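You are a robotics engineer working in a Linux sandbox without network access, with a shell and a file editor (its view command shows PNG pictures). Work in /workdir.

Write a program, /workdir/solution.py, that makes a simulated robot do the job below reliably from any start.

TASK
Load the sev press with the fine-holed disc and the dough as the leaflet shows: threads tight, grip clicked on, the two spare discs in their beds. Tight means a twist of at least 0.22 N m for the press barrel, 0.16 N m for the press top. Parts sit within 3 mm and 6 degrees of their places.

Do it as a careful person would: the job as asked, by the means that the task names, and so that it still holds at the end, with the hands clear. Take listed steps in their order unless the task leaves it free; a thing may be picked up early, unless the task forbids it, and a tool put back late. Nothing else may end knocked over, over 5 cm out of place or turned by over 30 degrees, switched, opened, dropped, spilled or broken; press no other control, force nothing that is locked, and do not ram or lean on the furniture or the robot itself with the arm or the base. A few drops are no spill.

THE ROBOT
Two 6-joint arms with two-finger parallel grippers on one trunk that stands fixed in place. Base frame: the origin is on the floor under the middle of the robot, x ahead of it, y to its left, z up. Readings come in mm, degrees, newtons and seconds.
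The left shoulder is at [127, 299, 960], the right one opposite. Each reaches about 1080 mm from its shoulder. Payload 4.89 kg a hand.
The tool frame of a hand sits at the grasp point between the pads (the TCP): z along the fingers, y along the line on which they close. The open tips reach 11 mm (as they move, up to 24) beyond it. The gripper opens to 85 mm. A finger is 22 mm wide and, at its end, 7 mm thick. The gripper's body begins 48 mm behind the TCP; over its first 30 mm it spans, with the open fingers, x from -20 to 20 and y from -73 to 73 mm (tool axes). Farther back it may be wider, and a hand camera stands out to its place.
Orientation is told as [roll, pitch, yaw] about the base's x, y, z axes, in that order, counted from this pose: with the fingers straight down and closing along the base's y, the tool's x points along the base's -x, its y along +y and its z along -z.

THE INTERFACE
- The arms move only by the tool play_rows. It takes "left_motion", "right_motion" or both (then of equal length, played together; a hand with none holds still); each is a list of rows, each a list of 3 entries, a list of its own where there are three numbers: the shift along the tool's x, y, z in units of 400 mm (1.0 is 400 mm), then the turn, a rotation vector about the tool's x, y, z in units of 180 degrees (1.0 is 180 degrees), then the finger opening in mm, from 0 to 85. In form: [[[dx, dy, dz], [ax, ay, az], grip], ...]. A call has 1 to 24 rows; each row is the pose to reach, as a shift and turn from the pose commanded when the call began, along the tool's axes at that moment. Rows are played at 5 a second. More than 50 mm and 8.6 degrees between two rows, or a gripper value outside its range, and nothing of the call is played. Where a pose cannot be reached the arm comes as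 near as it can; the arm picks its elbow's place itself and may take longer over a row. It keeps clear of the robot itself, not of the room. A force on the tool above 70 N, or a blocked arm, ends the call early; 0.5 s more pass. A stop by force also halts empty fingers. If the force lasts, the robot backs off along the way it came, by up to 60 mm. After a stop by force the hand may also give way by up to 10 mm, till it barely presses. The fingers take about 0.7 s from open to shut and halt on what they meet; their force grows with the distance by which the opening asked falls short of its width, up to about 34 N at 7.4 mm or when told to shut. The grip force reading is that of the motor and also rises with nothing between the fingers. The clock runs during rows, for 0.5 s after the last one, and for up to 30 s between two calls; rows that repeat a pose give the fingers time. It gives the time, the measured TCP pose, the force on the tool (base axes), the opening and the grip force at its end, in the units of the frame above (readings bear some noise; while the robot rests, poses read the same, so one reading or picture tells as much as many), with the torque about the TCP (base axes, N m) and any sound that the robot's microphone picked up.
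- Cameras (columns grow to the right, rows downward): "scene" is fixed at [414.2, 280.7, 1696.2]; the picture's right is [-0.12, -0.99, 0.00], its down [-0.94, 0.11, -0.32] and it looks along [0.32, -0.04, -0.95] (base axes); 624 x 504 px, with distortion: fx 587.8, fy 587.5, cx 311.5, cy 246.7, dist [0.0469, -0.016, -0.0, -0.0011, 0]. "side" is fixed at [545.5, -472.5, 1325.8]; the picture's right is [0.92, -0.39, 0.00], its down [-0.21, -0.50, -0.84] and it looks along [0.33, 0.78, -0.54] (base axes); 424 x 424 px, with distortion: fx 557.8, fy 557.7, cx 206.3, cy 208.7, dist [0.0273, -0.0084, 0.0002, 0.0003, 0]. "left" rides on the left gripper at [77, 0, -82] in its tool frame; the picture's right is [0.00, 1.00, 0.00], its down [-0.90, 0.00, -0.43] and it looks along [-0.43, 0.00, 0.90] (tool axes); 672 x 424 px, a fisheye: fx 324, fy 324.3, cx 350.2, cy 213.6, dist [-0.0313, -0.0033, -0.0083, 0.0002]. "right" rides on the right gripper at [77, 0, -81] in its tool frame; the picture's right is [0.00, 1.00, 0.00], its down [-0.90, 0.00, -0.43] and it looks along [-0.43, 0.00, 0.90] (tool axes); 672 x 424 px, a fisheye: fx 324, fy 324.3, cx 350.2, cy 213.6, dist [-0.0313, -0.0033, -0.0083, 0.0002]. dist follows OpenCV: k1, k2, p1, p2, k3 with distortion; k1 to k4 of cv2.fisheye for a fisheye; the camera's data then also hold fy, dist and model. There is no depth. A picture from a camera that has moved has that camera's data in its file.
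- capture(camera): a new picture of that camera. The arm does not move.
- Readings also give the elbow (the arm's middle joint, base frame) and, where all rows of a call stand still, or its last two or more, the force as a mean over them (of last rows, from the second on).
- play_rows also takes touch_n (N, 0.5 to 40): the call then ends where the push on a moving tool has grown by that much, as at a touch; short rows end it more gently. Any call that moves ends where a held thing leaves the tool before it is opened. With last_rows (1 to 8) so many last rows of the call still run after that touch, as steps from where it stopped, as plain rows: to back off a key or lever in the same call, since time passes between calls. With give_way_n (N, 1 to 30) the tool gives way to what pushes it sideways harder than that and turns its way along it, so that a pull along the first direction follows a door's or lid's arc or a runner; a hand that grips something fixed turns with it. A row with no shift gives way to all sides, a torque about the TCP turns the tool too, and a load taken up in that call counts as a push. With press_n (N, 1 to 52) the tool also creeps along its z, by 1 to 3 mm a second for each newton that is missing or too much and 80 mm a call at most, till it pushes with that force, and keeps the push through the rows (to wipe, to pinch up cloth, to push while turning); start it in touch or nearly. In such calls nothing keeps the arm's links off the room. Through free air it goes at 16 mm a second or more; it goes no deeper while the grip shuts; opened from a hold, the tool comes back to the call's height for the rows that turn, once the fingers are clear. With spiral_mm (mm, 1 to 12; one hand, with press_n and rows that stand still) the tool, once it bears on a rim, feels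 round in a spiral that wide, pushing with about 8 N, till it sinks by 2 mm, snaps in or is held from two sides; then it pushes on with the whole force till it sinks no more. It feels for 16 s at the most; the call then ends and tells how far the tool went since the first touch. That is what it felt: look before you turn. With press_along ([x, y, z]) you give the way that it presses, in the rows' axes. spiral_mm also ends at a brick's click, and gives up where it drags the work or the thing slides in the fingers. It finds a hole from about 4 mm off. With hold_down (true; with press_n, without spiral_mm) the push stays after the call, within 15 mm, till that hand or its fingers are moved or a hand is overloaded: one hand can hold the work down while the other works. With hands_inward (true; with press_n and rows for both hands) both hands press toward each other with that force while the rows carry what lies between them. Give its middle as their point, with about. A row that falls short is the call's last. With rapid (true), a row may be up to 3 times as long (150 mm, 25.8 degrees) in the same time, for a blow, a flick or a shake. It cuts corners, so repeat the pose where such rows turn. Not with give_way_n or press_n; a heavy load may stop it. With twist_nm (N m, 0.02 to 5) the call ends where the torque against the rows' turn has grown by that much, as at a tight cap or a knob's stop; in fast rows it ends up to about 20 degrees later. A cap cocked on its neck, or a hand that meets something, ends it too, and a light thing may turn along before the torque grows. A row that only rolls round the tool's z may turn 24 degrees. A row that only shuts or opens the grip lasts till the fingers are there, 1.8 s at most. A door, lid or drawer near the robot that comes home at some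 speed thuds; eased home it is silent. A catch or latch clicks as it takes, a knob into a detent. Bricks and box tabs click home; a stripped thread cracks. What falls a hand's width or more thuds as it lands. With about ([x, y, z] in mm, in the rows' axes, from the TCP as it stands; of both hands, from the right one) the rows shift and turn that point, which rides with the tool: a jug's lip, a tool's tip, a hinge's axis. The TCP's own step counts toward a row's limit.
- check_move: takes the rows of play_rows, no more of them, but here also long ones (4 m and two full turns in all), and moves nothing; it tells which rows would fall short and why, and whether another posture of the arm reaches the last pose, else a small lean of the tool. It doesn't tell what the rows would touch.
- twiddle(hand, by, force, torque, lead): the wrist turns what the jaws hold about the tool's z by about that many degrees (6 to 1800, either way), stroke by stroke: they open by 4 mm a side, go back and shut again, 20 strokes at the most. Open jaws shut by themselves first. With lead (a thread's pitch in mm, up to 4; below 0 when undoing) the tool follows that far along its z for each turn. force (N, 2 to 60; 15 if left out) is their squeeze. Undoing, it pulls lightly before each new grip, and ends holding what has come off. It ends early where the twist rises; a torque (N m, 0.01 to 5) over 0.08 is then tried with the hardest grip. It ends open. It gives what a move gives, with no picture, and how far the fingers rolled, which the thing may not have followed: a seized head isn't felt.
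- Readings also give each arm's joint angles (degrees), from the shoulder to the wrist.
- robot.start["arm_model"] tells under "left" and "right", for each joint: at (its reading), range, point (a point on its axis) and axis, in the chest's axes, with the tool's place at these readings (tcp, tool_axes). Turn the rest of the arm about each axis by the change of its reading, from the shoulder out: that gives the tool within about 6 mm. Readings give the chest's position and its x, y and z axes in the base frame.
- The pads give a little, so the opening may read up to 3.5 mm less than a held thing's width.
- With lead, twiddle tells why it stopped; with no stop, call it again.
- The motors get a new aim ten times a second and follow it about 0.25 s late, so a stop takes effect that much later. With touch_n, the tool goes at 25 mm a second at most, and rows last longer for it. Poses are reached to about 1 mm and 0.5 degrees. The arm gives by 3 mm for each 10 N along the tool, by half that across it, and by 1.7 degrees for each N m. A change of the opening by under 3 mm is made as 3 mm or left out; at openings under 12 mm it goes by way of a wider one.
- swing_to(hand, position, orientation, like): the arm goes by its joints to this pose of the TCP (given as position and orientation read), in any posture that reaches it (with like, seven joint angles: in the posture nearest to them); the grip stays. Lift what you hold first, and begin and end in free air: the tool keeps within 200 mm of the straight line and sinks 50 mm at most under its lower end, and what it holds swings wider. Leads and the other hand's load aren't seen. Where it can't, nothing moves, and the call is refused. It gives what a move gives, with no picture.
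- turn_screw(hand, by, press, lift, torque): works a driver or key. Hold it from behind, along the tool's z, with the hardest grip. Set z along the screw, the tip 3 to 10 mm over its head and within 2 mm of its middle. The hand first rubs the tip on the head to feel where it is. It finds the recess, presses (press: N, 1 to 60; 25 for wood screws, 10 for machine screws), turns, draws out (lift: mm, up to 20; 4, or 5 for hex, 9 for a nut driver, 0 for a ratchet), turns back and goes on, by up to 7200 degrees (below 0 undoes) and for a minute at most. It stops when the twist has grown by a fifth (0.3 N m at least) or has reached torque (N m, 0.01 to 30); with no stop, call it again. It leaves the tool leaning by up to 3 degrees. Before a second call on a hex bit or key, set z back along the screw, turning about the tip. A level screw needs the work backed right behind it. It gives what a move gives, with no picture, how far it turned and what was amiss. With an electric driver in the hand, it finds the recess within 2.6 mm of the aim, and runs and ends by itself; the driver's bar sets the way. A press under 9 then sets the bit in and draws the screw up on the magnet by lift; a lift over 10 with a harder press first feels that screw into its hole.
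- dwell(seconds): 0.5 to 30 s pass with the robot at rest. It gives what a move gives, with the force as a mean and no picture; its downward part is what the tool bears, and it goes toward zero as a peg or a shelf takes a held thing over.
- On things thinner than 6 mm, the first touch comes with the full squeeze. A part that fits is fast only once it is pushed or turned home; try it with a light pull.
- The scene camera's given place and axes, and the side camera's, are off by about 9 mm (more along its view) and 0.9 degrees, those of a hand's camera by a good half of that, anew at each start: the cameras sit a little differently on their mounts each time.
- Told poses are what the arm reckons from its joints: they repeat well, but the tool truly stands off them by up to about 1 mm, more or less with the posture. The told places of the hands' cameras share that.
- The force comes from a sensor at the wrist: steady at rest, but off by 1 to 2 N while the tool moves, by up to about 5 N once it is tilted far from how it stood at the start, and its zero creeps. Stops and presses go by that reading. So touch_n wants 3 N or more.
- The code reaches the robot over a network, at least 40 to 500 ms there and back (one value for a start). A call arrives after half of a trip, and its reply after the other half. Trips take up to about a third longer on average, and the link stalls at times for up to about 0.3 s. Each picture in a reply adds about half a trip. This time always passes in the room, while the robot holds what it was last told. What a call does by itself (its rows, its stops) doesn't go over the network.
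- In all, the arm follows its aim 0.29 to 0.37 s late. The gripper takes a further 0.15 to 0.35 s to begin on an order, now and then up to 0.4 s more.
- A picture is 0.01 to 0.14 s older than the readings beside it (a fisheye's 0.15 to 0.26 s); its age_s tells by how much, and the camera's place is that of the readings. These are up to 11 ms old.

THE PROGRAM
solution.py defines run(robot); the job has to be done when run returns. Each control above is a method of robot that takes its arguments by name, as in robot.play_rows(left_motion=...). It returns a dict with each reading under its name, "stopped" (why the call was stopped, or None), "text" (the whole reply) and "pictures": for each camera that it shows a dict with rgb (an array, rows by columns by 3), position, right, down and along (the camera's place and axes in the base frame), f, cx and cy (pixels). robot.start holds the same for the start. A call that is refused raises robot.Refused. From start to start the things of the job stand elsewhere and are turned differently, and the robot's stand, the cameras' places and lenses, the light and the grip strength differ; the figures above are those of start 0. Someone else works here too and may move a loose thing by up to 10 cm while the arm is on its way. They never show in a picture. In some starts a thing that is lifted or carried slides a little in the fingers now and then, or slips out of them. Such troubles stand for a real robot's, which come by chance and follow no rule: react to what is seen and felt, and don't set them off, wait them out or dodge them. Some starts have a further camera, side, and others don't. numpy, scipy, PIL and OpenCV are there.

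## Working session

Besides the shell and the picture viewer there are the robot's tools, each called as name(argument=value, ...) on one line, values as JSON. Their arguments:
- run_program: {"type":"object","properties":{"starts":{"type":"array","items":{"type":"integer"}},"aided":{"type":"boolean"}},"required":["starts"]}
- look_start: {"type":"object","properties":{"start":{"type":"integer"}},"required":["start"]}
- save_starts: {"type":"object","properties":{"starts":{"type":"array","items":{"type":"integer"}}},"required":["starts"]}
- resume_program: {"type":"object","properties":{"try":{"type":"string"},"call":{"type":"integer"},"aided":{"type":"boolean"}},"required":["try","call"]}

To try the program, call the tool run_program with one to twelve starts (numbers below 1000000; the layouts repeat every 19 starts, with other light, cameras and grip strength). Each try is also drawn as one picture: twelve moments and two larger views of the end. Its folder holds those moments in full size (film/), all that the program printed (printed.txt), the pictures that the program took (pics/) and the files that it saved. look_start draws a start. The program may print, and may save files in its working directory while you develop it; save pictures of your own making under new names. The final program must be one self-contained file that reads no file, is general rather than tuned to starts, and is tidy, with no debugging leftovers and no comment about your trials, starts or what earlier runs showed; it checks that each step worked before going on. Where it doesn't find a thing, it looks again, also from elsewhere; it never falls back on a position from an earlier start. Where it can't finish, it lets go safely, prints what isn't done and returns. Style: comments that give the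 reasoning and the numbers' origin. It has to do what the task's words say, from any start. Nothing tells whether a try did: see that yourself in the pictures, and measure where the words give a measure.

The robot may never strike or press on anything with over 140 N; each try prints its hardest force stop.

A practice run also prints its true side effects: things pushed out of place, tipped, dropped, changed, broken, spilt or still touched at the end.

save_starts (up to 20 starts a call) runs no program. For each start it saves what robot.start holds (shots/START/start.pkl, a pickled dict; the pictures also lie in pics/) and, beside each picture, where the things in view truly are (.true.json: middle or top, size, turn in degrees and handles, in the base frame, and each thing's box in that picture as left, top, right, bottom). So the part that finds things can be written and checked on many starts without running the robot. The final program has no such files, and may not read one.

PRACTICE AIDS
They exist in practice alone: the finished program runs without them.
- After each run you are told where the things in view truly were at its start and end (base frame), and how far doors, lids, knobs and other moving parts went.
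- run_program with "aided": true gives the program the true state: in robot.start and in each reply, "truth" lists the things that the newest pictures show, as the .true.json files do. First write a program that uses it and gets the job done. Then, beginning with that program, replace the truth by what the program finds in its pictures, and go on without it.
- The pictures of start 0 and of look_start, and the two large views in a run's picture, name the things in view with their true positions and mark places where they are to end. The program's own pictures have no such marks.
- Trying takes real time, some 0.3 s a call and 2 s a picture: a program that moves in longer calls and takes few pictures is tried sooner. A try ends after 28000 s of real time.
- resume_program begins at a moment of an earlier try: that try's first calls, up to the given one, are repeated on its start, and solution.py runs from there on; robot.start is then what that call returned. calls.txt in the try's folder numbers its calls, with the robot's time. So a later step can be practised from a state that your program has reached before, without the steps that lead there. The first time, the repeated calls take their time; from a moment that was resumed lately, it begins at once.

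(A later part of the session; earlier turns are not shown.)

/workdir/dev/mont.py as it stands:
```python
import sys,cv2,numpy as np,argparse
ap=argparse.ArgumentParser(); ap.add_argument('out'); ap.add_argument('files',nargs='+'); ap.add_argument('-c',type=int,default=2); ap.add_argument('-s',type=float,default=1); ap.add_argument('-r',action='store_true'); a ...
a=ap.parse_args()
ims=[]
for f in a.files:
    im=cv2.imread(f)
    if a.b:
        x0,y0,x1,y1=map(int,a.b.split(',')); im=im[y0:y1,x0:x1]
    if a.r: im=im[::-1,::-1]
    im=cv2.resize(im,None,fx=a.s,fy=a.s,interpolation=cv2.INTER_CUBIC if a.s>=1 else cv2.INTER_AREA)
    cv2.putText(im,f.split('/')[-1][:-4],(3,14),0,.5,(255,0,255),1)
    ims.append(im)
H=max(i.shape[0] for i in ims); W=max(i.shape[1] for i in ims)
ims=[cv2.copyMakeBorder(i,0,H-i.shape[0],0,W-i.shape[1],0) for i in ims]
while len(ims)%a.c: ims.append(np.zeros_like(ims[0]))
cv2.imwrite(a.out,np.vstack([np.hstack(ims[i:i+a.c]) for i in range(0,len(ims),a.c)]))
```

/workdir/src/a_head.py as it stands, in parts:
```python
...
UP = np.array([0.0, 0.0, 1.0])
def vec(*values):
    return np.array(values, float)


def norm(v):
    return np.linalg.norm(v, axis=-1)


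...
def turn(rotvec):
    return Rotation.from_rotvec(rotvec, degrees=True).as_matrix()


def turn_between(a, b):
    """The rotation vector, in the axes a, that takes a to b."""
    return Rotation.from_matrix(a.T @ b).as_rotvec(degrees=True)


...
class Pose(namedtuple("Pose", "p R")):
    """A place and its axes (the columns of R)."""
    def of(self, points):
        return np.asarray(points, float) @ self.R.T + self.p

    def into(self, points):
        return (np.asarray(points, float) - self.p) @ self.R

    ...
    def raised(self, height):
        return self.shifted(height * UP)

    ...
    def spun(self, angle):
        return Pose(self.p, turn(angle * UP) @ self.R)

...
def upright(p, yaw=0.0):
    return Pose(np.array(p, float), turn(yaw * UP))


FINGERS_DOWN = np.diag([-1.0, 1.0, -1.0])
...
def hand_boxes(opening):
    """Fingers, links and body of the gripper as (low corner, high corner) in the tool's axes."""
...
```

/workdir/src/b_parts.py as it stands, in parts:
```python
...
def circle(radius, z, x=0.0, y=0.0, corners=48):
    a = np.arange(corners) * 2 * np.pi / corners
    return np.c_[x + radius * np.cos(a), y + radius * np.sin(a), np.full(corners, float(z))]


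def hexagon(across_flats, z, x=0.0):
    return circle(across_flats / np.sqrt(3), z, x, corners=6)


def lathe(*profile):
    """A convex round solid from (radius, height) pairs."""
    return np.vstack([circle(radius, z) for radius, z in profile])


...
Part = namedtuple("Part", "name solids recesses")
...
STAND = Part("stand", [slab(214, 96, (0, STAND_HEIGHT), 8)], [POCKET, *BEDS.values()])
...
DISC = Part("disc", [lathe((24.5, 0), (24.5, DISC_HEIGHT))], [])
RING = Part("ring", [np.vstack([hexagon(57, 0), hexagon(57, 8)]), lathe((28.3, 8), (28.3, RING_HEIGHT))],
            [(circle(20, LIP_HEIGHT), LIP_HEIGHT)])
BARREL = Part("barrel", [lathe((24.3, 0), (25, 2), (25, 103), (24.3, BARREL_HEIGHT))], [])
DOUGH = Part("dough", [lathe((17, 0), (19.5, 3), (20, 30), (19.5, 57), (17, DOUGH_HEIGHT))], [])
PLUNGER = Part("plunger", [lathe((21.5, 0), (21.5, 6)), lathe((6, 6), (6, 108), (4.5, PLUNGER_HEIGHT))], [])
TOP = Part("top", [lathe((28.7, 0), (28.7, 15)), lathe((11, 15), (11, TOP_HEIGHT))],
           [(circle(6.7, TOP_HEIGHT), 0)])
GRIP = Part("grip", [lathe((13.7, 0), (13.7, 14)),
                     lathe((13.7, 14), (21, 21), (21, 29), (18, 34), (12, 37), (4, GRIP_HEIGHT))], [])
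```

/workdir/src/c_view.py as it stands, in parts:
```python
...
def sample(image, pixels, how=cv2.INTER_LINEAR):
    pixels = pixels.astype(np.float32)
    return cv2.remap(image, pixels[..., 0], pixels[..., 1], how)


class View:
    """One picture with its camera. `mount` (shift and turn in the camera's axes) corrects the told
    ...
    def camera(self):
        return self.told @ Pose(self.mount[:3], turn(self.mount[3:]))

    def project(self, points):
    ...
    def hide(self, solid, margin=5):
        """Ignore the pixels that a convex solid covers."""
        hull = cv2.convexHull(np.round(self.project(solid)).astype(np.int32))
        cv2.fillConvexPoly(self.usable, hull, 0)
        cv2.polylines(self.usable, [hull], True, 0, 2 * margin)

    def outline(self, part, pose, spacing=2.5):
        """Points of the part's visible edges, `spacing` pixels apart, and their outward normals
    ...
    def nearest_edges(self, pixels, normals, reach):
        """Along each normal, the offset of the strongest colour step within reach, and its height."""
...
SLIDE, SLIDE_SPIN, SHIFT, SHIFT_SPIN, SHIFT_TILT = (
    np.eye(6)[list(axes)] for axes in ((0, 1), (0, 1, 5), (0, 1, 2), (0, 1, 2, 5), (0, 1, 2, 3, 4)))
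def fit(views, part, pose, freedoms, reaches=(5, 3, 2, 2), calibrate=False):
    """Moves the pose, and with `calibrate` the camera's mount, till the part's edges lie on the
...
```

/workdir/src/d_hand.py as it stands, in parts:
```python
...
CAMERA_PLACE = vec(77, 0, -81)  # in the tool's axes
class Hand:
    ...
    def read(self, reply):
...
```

run_program(starts=[5], aided=true)

```text
start 5: the program ran to its end; ended at 185 s after 103 calls; force stops 0; side effects: none; picture: runs/005_start5/film.png
truly, at the start (base frame, mm): sev press stand middle [864.0, 233.0, 754.0], turned -100.0 degrees; six-sided ring middle [727.0, 374.0, 749.0], turned -38.0 degrees; fine-holed disc middle [750.0, 190.0, 761.0], turned -90.0 degrees; potato dough roll middle [972.0, 155.0, 770.0], turned 102.0 degrees; plunger middle [925.0, 431.0, 795.0], turned 21.0 degrees; star disc middle [749.0, 112.0, 761.0], turned -90.0 degrees; slotted disc middle [750.0, 268.0, 761.0], turned -90.0 degrees; press barrel middle [723.0, 462.0, 792.0], turned 166.0 degrees; press top middle [820.0, 403.0, 753.0], turned 97.0 degrees; wooden palm grip middle [812.0, 41.0, 759.0], turned -86.0 degrees; folded blue t-shirt middle [875.0, -178.0, 771.0], turned -89.0 degrees; folded blue t-shirt middle [873.0, -175.0, 750.0], turned -91.0 degrees; disc board middle [750.0, 190.0, 750.0], turned -90.0 degrees; steel saucer middle [907.0, 50.0, 745.0], turned 180.0 degrees
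truly, at the end (base frame, mm): sev press stand middle [864.0, 233.0, 754.0], turned -100.0 degrees; six-sided ring middle [875.0, 294.0, 773.0], turned -40.0 degrees; fine-holed disc middle [874.0, 293.0, 770.0], turned -101.0 degrees; potato dough roll middle [972.0, 155.0, 770.0], turned 102.0 degrees; plunger middle [925.0, 431.0, 795.0], turned 21.0 degrees; star disc middle [862.0, 228.0, 765.0], turned -100.0 degrees; slotted disc middle [852.0, 167.0, 765.0], turned -101.0 degrees; press barrel middle [790.0, 238.0, 797.0], turned -145.0 degrees; press top middle [820.0, 403.0, 753.0], turned 97.0 degrees; wooden palm grip middle [812.0, 41.0, 759.0], turned -86.0 degrees; disc board middle [745.0, 190.0, 750.0], turned -88.0 degrees; sev press leaflet middle [1120.0, 234.0, 873.0], turned -92.0 degrees; steel saucer middle [907.0, 50.0, 745.0], turned 180.0 degrees
1.4] T [-0.04  0.01  0.01] w 48.8 36.2 {'stopped': "stopped in row 4 (left hand): the force on the tool changed by as much as was asked; the commanded pose now lies on the row's line, as far along as the tool got"}
  in hand [ 0.53 -0.77 17.53] vs [-0.55 -1.42 20.08] rot [ 0.48  2.28 -0.01] 1.0
[86] open [875.7 294.1 806.4] [-0.1  0.  -6.6] F [0.1 0.3 0.3] T [-0.04  0.02  0.  ] w 56.3 0.1 
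disc [877.01 292.64 764.22] -96.7 0.59
   true fine-holed disc [874.0, 293.0, 770.0] -101.0 7 [764.0, 775.0]
   target [875.81 292.91 764.22] -96.73635618515863
barrel [723.51 460.07 738.82] 166.0 0.91
[94] barrel shut [723.8 459.8 839.5] [ 0.1 -0.4  0. ] F [0.1 1.3 0.7] T [-0.07  0.02  0.  ] w 49.5 31.9 
  in hand [  1.3    0.57 101.62] vs [  1.     0.   100.68] rot [-0.99  0.02 -0.  ] 0.96
  in hand [  1.86   0.12 100.68] vs [  1.     0.   100.68] rot [-0.  0.  0.] 0.82
[99] hover [876.8 292.7 884.7] [ 0.  -0.6  0. ] F [-0.8 -0.9  2.3] T [-0.04  0.09  0.02] w 49.3 32.3 
   want [876.97 292.62 879.91]
[100] touch [876.8 292.7 884.7] [ 0.1 -0.7  0. ] F [ 0.1 -0.7 -1.2] T [ 0.06 -0.03  0.  ] w 49.3 31.7 {'stopped': "stopped in row 4 (left hand): the force on the tool changed by as much as was asked; the commanded pose now lies on the row's line, as far along as the tool got"}
   true press barrel [876.0, 294.0, 838.0] 166.0 1 [785.0, 891.0]
[102] twiddle [877.1 292.7 881.6] [-0.3 -0.4 30.3] F [-0.1 -0.2  0.2] T [ 0.01 -0.01  0.  ] w 0.0 28.2 {'stopped': 'the grip shut on nothing', 'fingers rolled': 150.0, 'strokes': 2}
time: 184.1
left_position: [877.1, 292.7, 881.6]
left_orientation: [-0.3, -0.4, 30.3]
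left_ft_force: [-0.1, -0.2, 0.2]
left_mean force: [0.04, 0.03, 0.29]
left_wrist_torque: [0.01, -0.01, 0.0]
left_grip_width: 0.0
left_grip_force: 28.2
left_joint angles: [-0.5, 51.9, 0.0, 52.7, 105.1, 89.9, 29.8]
left_elbow: [395.1, 415.9, 1222.0]
right_position: [480.2, -329.5, 1079.6]
right_orientation: [0.0, 0.0, -0.1]
right_ft_force: [0.4, 0.2, 0.4]
right_mean force: [0.38, 0.33, 0.29]
right_wrist_torque: [-0.02, 0.06, -0.01]
right_grip_width: 85.1
right_grip_force: 0.0
right_joint angles: [-6.0, -10.8, 0.0, 109.0, 98.2, 90.0, -6.0]
right_elbow: [-18.0, -405.1, 1377.2]
chest position: [-0.0, -0.0, 960.0]
chest axes: [[1.0, 0.0, 0.0], [0.0, 1.0, 0.0], [0.0, 0.0, 1.0]]
fingers rolled: 150.0
strokes: 2
stopped: the grip shut on nothing
   true press barrel [790.0, 238.0, 797.0] -145.0 167 [738.0, 856.0]
   true sev press stand [864.0, 233.0, 754.0] -100.0 0 [740.0, 768.0]
```

```bash
cd /workdir; cut -c1-260 $(ls -d runs/* | tail -1)/printed.txt | sed 's/the force on the tool changed by as much.*/TOUCH/' | head -95
```

```text
stand [863.94 231.56 738.82] -99.88282272556488 0.9508426966292135 mount [np.float64(-2.196), np.float64(-0.711), np.float64(-0.802), np.float64(-0.245), np.float64(0.506), np.float64(0.732)]
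   true sev press stand [864.0, 233.0, 754.0] -100.0 0 [740.0, 768.0]
[10] nudge 0.4 [911.1 233.4 857.4] [ 0.  -0.1 -0.2] F [-0.3  0.  -0.4] T [-0.01 -0.05  0.01] w 85.1 0.1 
[11] nudge 0.4 [911.7 233.3 857.4] [ 0.  -0.1 -0.2] F [-0.2  0.5 -0.4] T [-0.09 -0.03 -0.01] w 85.1 0.0 
[12] nudge 0.4 [912.1 234.5 857.4] [ 0.  -0.1 -0.2] F [ 0.  -0.2  0.1] T [ 0.01 -0.01 -0.02] w 85.1 0.1 
[13] nudge 0.4 [912.1 234.4 857.4] [ 0.  -0.1 -0.2] F [-0.4  0.  -0.1] T [-0.03 -0.06 -0.01] w 85.1 0.1 
[14] nudge -0.4 [912.1 234.4 857.4] [ 0.  -0.1 -0.2] F [-0.4  0.2 -0.2] T [-0.04 -0.06 -0.02] w 85.1 0.1 
[15] nudge -0.4 [912.1 234.4 857.4] [ 0.  -0.1 -0.2] F [-0.3  0.  -0.2] T [-0.02 -0.06 -0.01] w 85.1 0.1 
[16] nudge -0.4 [911.2 233.  857.4] [ 0.  -0.1 -0.2] F [-0.1  0.3  0.2] T [-0.05 -0.01 -0.02] w 85.1 0.0 
[17] nudge -0.4 [911.2 233.1 857.2] [ 0.  -0.1 -0.2] F [0.  0.4 0.4] T [-0.06  0.   -0.01] w 85.1 0.0 
[18] nudge -0.4 [910.4 232.3 857. ] [ 0.  -0.1 -0.2] F [ 0.1  0.5 -0.2] T [-0.06  0.02 -0.01] w 85.1 0.0 
[19] nudge 0.4 [910.4 232.4 856.9] [ 0.  -0.1 -0.2] F [ 0.5  0.8 -0.1] T [-0.11  0.08 -0.01] w 85.1 0.1 
[20] nudge 0.4 [911.3 233.6 857.1] [ 0.  -0.1 -0.2] F [-0.1  0.2 -0.2] T [-0.03 -0.01 -0.01] w 85.1 0.2 
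disc [749.3  110.03 759.22] -90.0 0.99
star -89.99999999999999 0.8650265864529159
[24] at [748.9 109.6 778.7] [0.  0.  0.2] F [0.4 0.4 0.3] T [-0.08  0.07  0.01] w 62.5 0.0 
[25] shut [748.8 110.4 778.6] [ 0.  -0.1  0.3] F [0.2 0.2 0.7] T [-0.05  0.03  0.  ] w 48.8 36.3 
  in hand [-0.04 -0.8  17.36] vs [-0.47  0.   19.38] rot [-0.29  2.28  0.01] 0.97
[27] lift [749.5 109.7 828.3] [-0.1  0.3 -0.2] F [ 0.   0.1 -0.3] T [-0.02  0.02 -0.02] w 48.8 36.3 
  in hand [-1.17 -0.86 19.73] vs [-0.47  0.   19.38] rot [-1.64 -1.97 -0.01] 0.9
  in hand [ 0.46 -0.53 17.53] vs [-0.47  0.   19.38] rot [0. 0. 0.] 0.96
  in hand [-1.23 -0.92 19.38] vs [-0.47  0.   19.38] rot [0. 0. 0.] 0.62
[32] hover [861.9 226.4 790.6] [-0.1  0.  -9.7] F [0.2 0.1 0.3] T [-0.02  0.04  0.  ] w 48.8 36.4 
   want [861.8  226.67 787.95]
[33] touch [861.8 227.1 789.1] [-0.1  0.  -9.7] F [0.1 0.  1.7] T [ 0.02  0.02 -0.01] w 48.8 35.7 {'stopped': "stopped in row 7 (left hand): TOUCH
  in hand [-0.26 -0.61 17.33] vs [-1.23 -0.92 19.38] rot [-0.18  1.75 -0.  ] 1.0
[35] open [861.8 227.  789.2] [-0.1  0.  -9.2] F [ 0.2 -0.5  0.5] T [0.06 0.04 0.  ] w 56.3 0.1 
disc [862.28 225.7  763.52] -99.9 0.83
   true star disc [862.0, 228.0, 765.0] -100.0 0 [764.0, 766.0]
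   target [862.89 225.55 763.52] -99.88282272556488
disc [750.61 266.12 759.22] -90.0 0.94
slotted -89.99999999999999 0.9224808936008385
[42] at [750.8 266.  775.8] [-0.1  0.1  0.4] F [0.3 0.6 0.3] T [-0.09  0.05  0.01] w 62.5 0.0 
[43] shut [750.7 266.  775.7] [-0.1  0.1  0.4] F [-0.2  0.5  0.2] T [-0.07 -0.03  0.  ] w 48.8 36.3 
  in hand [-0.87 -0.54 16.88] vs [ 0.06  0.   16.48] rot [ 0.47 -1.98  0.01] 0.91
[45] lift [750.9 265.  825.7] [ 0.4  0.1 -0.1] F [ 0.3  0.3 -0.8] T [-0.06  0.04 -0.03] w 48.8 36.3 
  in hand [ 0.71 -0.76 14.82] vs [ 0.06  0.   16.48] rot [-0.38 -0.26 -0.  ] 0.97
  in hand [ 0.84 -0.78 14.61] vs [ 0.06  0.   16.48] rot [-0.  0. -0.] 0.99
  in hand [-1.14 -1.17 16.47] vs [ 0.06  0.   16.48] rot [-0.  0. -0.] 0.58
[50] hover [851.2 166.  790.6] [-0.3  0.1 -9.5] F [-0.1  0.3  0.5] T [-0.05 -0.01  0.01] w 48.8 36.1 
   want [851.33 165.74 787.95]
[51] touch [852.  165.9 789.3] [ 0.1  0.2 -9.5] F [-0.1  0.1  1.4] T [-0.05  0.    0.  ] w 48.8 36.6 {'stopped': "stopped in row 7 (left hand): TOUCH
  in hand [ 0.16 -0.59 14.63] vs [-1.14 -1.17 16.47] rot [-0.14  1.84  0.  ] 1.0
[53] open [852.  165.9 789.3] [ 0.1  0.2 -9.5] F [-0.2  0.2  0.3] T [-0.03 -0.02  0.01] w 56.3 0.0 
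disc [852.03 165.24 763.52] -99.9 0.88
   true slotted disc [852.0, 167.0, 765.0] -101.0 0 [764.0, 766.0]
   target [852.23 164.38 763.52] -99.88282272556488
ring [727.24 372.55 738.82] -38.0 0.93
[61] ring shut [727.3 372.8 767.4] [ -0.2  -0.2 -97.9] F [0.  0.1 0.1] T [-0.04  0.01  0.  ] w 56.1 37.1 
  in hand [-0.01 -0.35 27.93] vs [-0.16  0.   28.58] rot [-0.63 -0.29 -0.01] 0.84
  in hand [-0.27 -0.46 28.58] vs [-0.16  0.   28.58] rot [-0.    0.    0.03] 0.74
[66] hover [875.9 293.5 798.3] [ -0.2   0.  -99.9] F [-0.2  0.4 -0.5] T [-0.07 -0.03  0.01] w 56.1 37.0 
   want [875.19 292.91 789.8 ]
[67] touch [875.8 293.2 795.2] [ -0.2   0.1 -99.9] F [-0.4  0.2  1.5] T [-0.02 -0.04  0.  ] w 56.1 37.1 {'stopped': "stopped in row 7 (left hand): TOUCH
ring [875.81 292.91 761.22] -36.7 0.51
   true six-sided ring [875.0, 294.0, 773.0] -40.0 7 [761.0, 786.0]
   target [874.58 292.64 761.22] -39.882822725564886
disc [750.12 188.32 759.22] -90.0 0.98
fine -89.99999999999999 0.9271333404764098
[75] at [750.2 188.4 779. ] [0.2 0.1 0.1] F [0.6 0.  0.8] T [-0.01  0.1   0.01] w 62.5 0.0 
[76] shut [750.1 188.4 779.3] [-0.2  0.1  0.1] F [-0.1 -0.2  0.9] T [0.02 0.   0.01] w 48.8 36.5 
  in hand [ 0.34 -0.78 17.98] vs [-0.06  0.   20.08] rot [ 0.42  1.81 -0.02] 0.99
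[78] lift [749.8 187.8 827.7] [ 0.3 -0.3  0.1] F [ 0.1  0.  -0.6] T [-0.02  0.02 -0.01] w 48.8 35.5 
  in hand [ 1.27 -0.78 17.68] vs [-0.06  0.   20.08] rot [ 0.36  0.09 -0.  ] 1.0
  in hand [ 1.16 -0.76 17.79] vs [-0.06  0.   20.08] rot [-0. -0.  0.] 1.0
  in hand [-0.55 -1.42 20.08] vs [-0.06  0.   20.08] rot [-0. -0.  0.] 0.57
[83] hover [875.8 294.1 806.7] [-0.2  0.  -6.7] F [-2.3  0.2  6.9] T [ 0.13 -0.03  0.05] w 48.8 36.6 
   want [875.47 294.45 800.35]
[84] touch [875.9 294.  806.8] [-0.1  0.  -6.6] F [-0.2  0.3  1.4] T [-0.04  0.01  0.01] w 48.8 36.2 {'stopped': "stopped in row 4 (left hand): TOUCH
  in hand [ 0.53 -0.77 17.53] vs [-0.55 -1.42 20.08] rot [ 0.48  2.28 -0.01] 1.0
[86] open [875.7 294.1 806.4] [-0.1  0.  -6.6] F [0.1 0.3 0.3] T [-0.04  0.02  0.  ] w 56.3 0.1 
disc [877.01 292.64 764.22] -96.7 0.59
   true fine-holed disc [874.0, 293.0, 770.0] -101.0 7 [764.0, 775.0]
   target [875.81 292.91 764.22] -96.73635618515863
barrel [723.51 460.07 738.82] 166.0 0.91
[94] barrel shut [723.8 459.8 839.5] [ 0.1 -0.4  0. ] F [0.1 1.3 0.7] T [-0.07  0.02  0.  ] w 49.5 31.9 
  in hand [  1.3    0.57 101.62] vs [  1.     0.   100.68] rot [-0.99  0.02 -0.  ] 0.96
  in hand [  1.86   0.12 100.68] vs [  1.     0.   100.68] rot [-0.  0.  0.] 0.82
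[99] hover [876.8 292.7 884.7] [ 0.  -0.6  0. ] F [-0.8 -0.9  2.3] T [-0.04  0.09  0.02] w 49.3 32.3 
   want [876.97 292.62 879.91]
[100] touch [876.8 292.7 884.7] [ 0.1 -0.7  0. ] F [ 0.1 -0.7 -1.2] T [ 0.06 -0.03  0.  ] w 49.3 31.7 {'stopped': "stopped in row 4 (left hand): TOUCH
   true press barrel [876.0, 294.0, 838.0] 166.0 1 [785.0, 891.0]
[102] twiddle [877.1 292.7 881.6] [-0.3 -0.4 30.3] F [-0.1 -0.2  0.2] T [ 0.01 -0.01  0.  ] w 0.0 28.2 {'stopped': 'the grip shut on nothing', 'fingers rolled': 150.0, 'strokes': 2}
time: 184.1
left_position: [877.1, 292.7, 881.6]
left_orientation: [-0.3, -0.4, 30.3]
left_ft_force: [-0.1, -0.2, 0.2]
left_mean force: [0.04, 0.03, 0.29]
left_wrist_torque: [0.01, -0.01, 0.0]
left_grip_width: 0.0
left_grip_force: 28.2
left_joint angles: [-0.5, 51.9, 0.0, 52.7, 105.1, 89.9, 29.8]
left_elbow: [395.1, 415.9, 1222.0]
right_position: [480.2, -329.5, 1079.6]
right_orientation: [0.0, 0.0, -0.1]
```

```bash
cd /workdir && cat >> dev/lib.py <<'EOF'
def toolof(d):
    r=d['read']; return Pose(vec(*r['left_position']),Rotation.from_euler('xyz',r['left_orientation'],degrees=True).as_matrix()@FINGERS_DOWN)
def mkview(d,mount,off=None):
    if d['cam']!='left': return View(d['pic'],np.zeros(6))
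    tool=toolof(d); v=View(d['pic'],mount,tool.of(CAMERA_PLACE) if off is None else d['pic']['position']-off)
    for b in hand_boxes(d['read']['left_grip_width']): v.hide(tool.of(list(itertools.product(*b.T))))
    return v
def tpose(t):
    if t['tilt']>45:
        R=turn(t['yaw']*UP)@turn(vec(0,90,0)); return Pose(vec(*t['centre'])-52.5*R[:,2],R)
    return upright([*t['centre'][:2],t['foot_top_z'][0]],t['yaw'])
def load(run): return pickle.load(open(glob.glob(f'/workdir/runs/{run}*/D.pkl')[0],'rb'))
EOF
cat > tmp/t2.py <<'EOF'
exec(open('dev/lib.py').read())
D=load('005')
O=np.array([d['pic']['position']-toolof(d).of(CAMERA_PLACE) for d in D]); print(O.mean(0),O.std(0)); print(O[:8].T)
D3=load('003'); A=np.vstack([np.c_[d['R'],np.eye(3)] for d in D3]); b=np.concatenate([d['pic']['position']-d['p'] for d in D3])
x=np.linalg.lstsq(A,b,rcond=None)[0]; print(x,(A@x-b).reshape(-1,3).std(0))
for off in (None,O.mean(0)):
  for fr,z in ((SHIFT_SPIN,740),(SLIDE_SPIN,740.1),(np.eye(6)[[0,1,3,4,5]],740.1)):
    mount=np.zeros(6); vs=[mkview(d,mount,off) for d in D]
    s=upright((864,232,z),-100)
    s,m=fit(vs[:4],STAND,s,fr,(10,8,5),True); s,m=fit(vs[:4],STAND._replace(solids=[]),s,fr,(4,3,2,2,2),True)
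    print(s.p,turn_between(np.eye(3),s.spun(100).R),mount,m)
    out=[]
    for i in (6,7,13,14,25,26):
        t=toolof(D[i]); p,m=fit([vs[i]],DISC,upright(t.of((0,0,17))),SHIFT,(8,5,3,2,2)); out.append(t.into(p.p))
    print('   ',*out)
EOF
python3 tmp/t2.py
```

```text
[-0.86  0.34  0.27] [0.21 0.18 0.21]
[[-1.06 -1.04 -1.33 -1.1  -0.96 -0.66 -0.53 -0.53]
 [ 0.59  0.26  0.06 -0.03  0.4   0.3   0.29  0.29]
 [ 0.22 -0.03  0.03  0.2   0.63  0.43  0.4   0.4 ]]
[ 76.9   -0.01 -81.42  -1.62  -0.06  -0.31] [0.14 0.13 0.18]
[863.94 231.56 738.84] [0.   0.   0.13] [-2.21 -0.68 -0.81 -0.24  0.51  0.72] 0.949438202247191
    [ 0.21 -0.54 17.9 ] [ 0.19 -0.52 17.9 ] [ 0.92 -0.7  14.48] [ 0.88 -0.72 14.53] [ 1.41 -0.77 17.41] [ 1.39 -0.78 17.45]
[863.89 231.57 740.1 ] [0.  0.  0.2] [-2.32 -0.48 -1.93 -0.35  0.56  0.68] 0.9396067415730337
    [ 0.38 -0.54 16.55] [ 0.36 -0.53 16.55] [ 1.13 -0.7  13.12] [ 1.1  -0.72 13.12] [ 1.58 -0.73 16.07] [ 1.57 -0.75 16.1 ]
[863.95 231.55 740.1 ] [ 0.18 -0.05  0.22] [-2.13 -0.56 -1.96 -0.38  0.51  0.63] 0.9410112359550562
    [ 0.48 -0.41 16.48] [ 0.42 -0.38 16.52] [ 1.16 -0.6  13.11] [ 1.13 -0.61 13.15] [ 1.64 -0.63 16.01] [ 1.63 -0.66 16.06]
[863.59 231.44 738.83] [ 0.    0.   -0.63] [-0.21 -0.57 -1.04 -0.21 -0.18  1.26] 0.9466292134831461
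    [-0.2  -0.36 17.71] [-0.21 -0.35 17.7 ] [ 0.95 -0.36 14.53] [ 0.97 -0.34 14.6 ] [ 1.44 -0.34 16.89] [ 1.4  -0.35 16.95]
[863.54 231.46 740.1 ] [ 0.    0.   -0.59] [-0.28 -0.43 -2.18 -0.34 -0.15  1.25] 0.9417543859649122
    [ 0.06 -0.33 16.29] [ 0.04 -0.31 16.29] [ 1.17 -0.35 13.15] [ 1.18 -0.35 13.23] [ 1.66 -0.35 15.51] [ 1.63 -0.35 15.56]
[863.65 231.4  740.1 ] [ 0.3  -0.16 -0.55] [ 0.11 -0.38 -2.19 -0.33 -0.25  1.15] 0.9431578947368421
    [ 0.03 -0.11 16.28] [-0.03 -0.13 16.33] [ 1.2  -0.08 13.08] [ 1.16 -0.12 13.2 ] [ 1.63 -0.1  15.52] [ 1.61 -0.12 15.56]
```

```bash
cd /workdir && cat > tmp/t3.py <<'EOF'
exec(open('dev/lib.py').read())
D=load('003'); T={}
for d in D: T.update(d['truth'])
def view(d,mode,mount):
    tool=Pose(d['p'],d['R']); v=View(d['pic'],mount,tool.of(vec(76.9,0,-81.4)) if mode=='tcp' else d['pic']['position']-vec(-1.62,-.06,-.31))
    for b in hand_boxes(d['w']): v.hide(tool.of(list(itertools.product(*b.T))))
    return v
def bias(vs,part,p):
    r=[]
    for v in vs:
        X,n=v.outline(part,p); u=v.project(X); m,h=v.nearest_edges(u,n,2); k=(sample(v.usable,u[None])[0]>.99)&(h>5); r+=list((m*norm(X-v.camera.p)/324)[k])
    return round(float(np.median(r)),2)
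for mode in ('tcp','cam'):
    mount=np.zeros(6); vs=[view(d,mode,mount) for d in D]
    s,m=fit(vs[:8],STAND,tpose(T['sev press stand']),SHIFT_SPIN,(12,8,5),True); P=STAND._replace(solids=[])
    s,m=fit(vs[:8]+[vs[i] for i in (49,40,24,28)],P,s,np.eye(6),(4,3,2,2,2),True); print(mode,s.p,turn_between(np.eye(3),s.spun(-90).R),mount,bias(vs[:8],P,s),bias(vs[:8],STAND._replace(recesses=[]),s))
    E=np.array([fit([v],P,s,SHIFT)[0].p-s.p for v in vs[:8]]); print(E.T)
    E=[]
    for k,n,part in [(8,'six-sided ring',RING),(12,'press top',TOP._replace(recesses=[])),(16,'potato dough roll',DOUGH),(20,'wooden palm grip',GRIP),(24,'fine-holed disc',DISC),(28,'star disc',DISC),(32,'slotted disc',DISC),(36,'press barrel',BARREL),(40,'plunger',PLUNGER)]:
        g=tpose(T[n]).raised(s.p[2]-740); p,m=fit(vs[k:k+4],part,g,SLIDE_SPIN); E+=[fit([v],part,p,SLIDE)[0].p-p.p for v in vs[k:k+4]]
        print('  ',n,p.p-g.p,round(m,2),'bias',bias(vs[k:k+4],part._replace(recesses=[]),p),[bias([v],part._replace(recesses=[]),p) for v in vs[k:k+4]],'dx(oblique-nadir)',round(E[-4][0]-E[-3][0],2))
    print(np.std(E,0))
EOF
python3 tmp/t3.py
```

```text
tcp [824.6  243.2  739.66] [0.21 0.04 0.43] [ 3.2   1.82  0.11 -0.2   0.23 -0.28] -0.0 0.15
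[[-0.08  0.03  0.15 -0.06 -0.18 -0.02  0.3  -0.12]
 [ 0.08  0.07 -0.04 -0.13 -0.06 -0.05  0.11 -0.3 ]
 [ 0.21 -0.15  0.01 -0.14 -0.03 -0.01 -0.29 -0.21]]
   six-sided ring [ 0.3  -0.47  0.  ] 0.88 bias 0.08 [-0.04, 0.27, 0.07, 0.06] dx(oblique-nadir) 0.4
   press top [-0.48 -0.35  0.  ] 0.71 bias -0.27 [-0.17, -0.37, -0.42, -0.24] dx(oblique-nadir) -0.52
   potato dough roll [0.19 0.17 0.  ] 0.79 bias 0.19 [0.39, 0.11, 0.27, 0.13] dx(oblique-nadir) 0.89
   wooden palm grip [ 0.01 -0.01  0.  ] 0.99 bias 0.09 [0.14, 0.05, 0.01, 0.13] dx(oblique-nadir) 0.06
   fine-holed disc [ 0.18 -0.6   0.  ] 0.75 bias 0.17 [0.17, 0.16, 0.19, 0.12] dx(oblique-nadir) 0.56
   star disc [ 0.2  -0.19  0.  ] 0.82 bias 0.17 [0.24, 0.15, 0.13, 0.1] dx(oblique-nadir) 0.44
   slotted disc [ 0.96 -0.64  0.  ] 0.83 bias 0.21 [0.18, 0.24, 0.2, 0.19] dx(oblique-nadir) 0.73
   press barrel [-0.08 -0.76  0.  ] 0.91 bias -0.05 [-0.02, -0.12, 0.03, -0.14] dx(oblique-nadir) -0.06
   plunger [ 0.21 -0.52  0.  ] 0.94 bias -0.0 [-0.05, 0.02, -0.0, 0.02] dx(oblique-nadir) 0.17
[0.23 0.35 0.  ]
cam [824.58 243.26 739.55] [0.22 0.04 0.44] [ 2.89  1.64  0.22 -0.22  0.31 -0.29] 0.02 0.14
[[ 0.09  0.08 -0.04 -0.1  -0.07 -0.07  0.21  0.06]
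 [-0.07 -0.03 -0.04  0.08  0.13 -0.05  0.   -0.13]
 [-0.02 -0.35 -0.3  -0.18 -0.03 -0.24 -0.15 -0.4 ]]
   six-sided ring [ 0.21 -0.56  0.  ] 0.91 bias 0.12 [-0.06, 0.28, 0.13, 0.1] dx(oblique-nadir) 0.4
   press top [-0.52 -0.38  0.  ] 0.72 bias -0.25 [-0.15, -0.35, -0.3, -0.17] dx(oblique-nadir) -0.63
   potato dough roll [0.22 0.01 0.  ] 0.85 bias 0.17 [0.27, 0.19, 0.14, 0.09] dx(oblique-nadir) 0.48
   wooden palm grip [-0.07 -0.05  0.  ] 0.98 bias 0.1 [0.14, 0.08, 0.11, 0.04] dx(oblique-nadir) 0.5
   fine-holed disc [ 0.17 -0.59  0.  ] 0.77 bias 0.21 [0.24, 0.22, 0.2, 0.2] dx(oblique-nadir) 0.7
   star disc [ 0.22 -0.32  0.  ] 0.78 bias 0.18 [0.24, 0.22, 0.12, 0.08] dx(oblique-nadir) 0.7
   slotted disc [ 0.93 -0.76  0.  ] 0.79 bias 0.2 [0.24, 0.22, 0.12, 0.27] dx(oblique-nadir) 0.88
   press barrel [-0.06 -0.85  0.  ] 0.93 bias -0.05 [0.0, -0.11, 0.07, -0.24] dx(oblique-nadir) 0.14
   plunger [ 0.08 -0.61  0.  ] 0.94 bias -0.01 [0.01, -0.03, -0.06, 0.01] dx(oblique-nadir) 0.2
[0.23 0.29 0.  ]
```

```bash
cd /workdir && cat >> dev/lib.py <<'EOF'
def shapefit(sets,make,x,fr=SLIDE_SPIN):
    def cost(x):
        part=make(*x); r=[]
        for vs,g in sets:
            p,m=fit(vs,part,g,fr,(2,2))
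            for v in vs:
                X,n=v.outline(part,p); u=v.project(X); mi,h=v.nearest_edges(u,n,2.5); k=(sample(v.usable,u[None])[0]>.99); r+=list(np.where(h>5,mi,2)[k])
        return np.mean(np.log1p((np.array(r)/.5)**2))
    x=np.array(x,float); best=cost(x); b0=best
    for st in (.8,.4,.2,.1):
        for _ in range(3):
            for i in range(len(x)):
                for s in (st,-st):
                    y=x.copy(); y[i]+=s; c=cost(y)
                    if c<best: best,x=c,y; break
    print(x,round(b0,3),round(best,3)); return x
EOF
cat > tmp/t4.py <<'EOF'
exec(open('tmp/t3.py').read().split('for mode')[0])
mount=vec(2.89,1.64,0.22,-0.22,0.31,-0.29); vs=[view(d,'cam',mount) for d in D]
def S(k,n): return (vs[k:k+4],tpose(T[n]).raised(-.45))
ds=[S(24,'fine-holed disc'),S(28,'star disc'),S(32,'slotted disc')]
shapefit(ds,lambda r,z:Part('',[circle(r,z)],[]),[24.6,2.4])
shapefit(ds,lambda r,z,z0:Part('',[lathe((r,z),(r,z0))],[]),[24.6,2.4,0])
shapefit([S(8,'six-sided ring')],lambda af,z0,h,r,H,ri,zl,d:Part('',[np.vstack([hexagon(af,z0),hexagon(af,h)]),lathe((r,h),(r,H))],[(circle(ri,zl),d)]),[57,0,8,28.3,18,20,3,3])
shapefit([S(12,'press top')],lambda r,z0,h,rh,zh:Part('',[lathe((r,z0),(r,h))],[(circle(rh,zh),0)]),[28.6,0,13,6.7,25])
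shapefit([S(40,'plunger')],lambda r,h,rr,rt,H:Part('',[lathe((r,0),(r,h)),lathe((rr,h),(rr,H-2),(rt,H))],[]),[21.5,6,6,4.5,110])
EOF
python3 tmp/t4.py; python3 dev/mont.py tmp/a.png tmp/d3/08.png tmp/d3/12.png tmp/d3/40.png tmp/d3/42.png -c 4 -r -s 3 -b 275,140,425,290;  python3 dev/mont.py tmp/b.png $(ls runs/005_start5/pics/*left.png | sed -n '8p;11p;12p;19p;22p;23p;31p;32p') -c 4 -r -s 1.6 -b 210,20,490,340
```

```text
[24.6  3. ] 0.501 0.386
[24.6  3.   2.5] 0.772 0.372
[57.  -0.4  9.7 28.3 19.  20.   4.   3.6] 0.727 0.46
[28.7 -2.6 13.5  7.1 26. ] 0.919 0.532
[ 21.5   6.8   6.    4.9 111.2] 0.51 0.38
```

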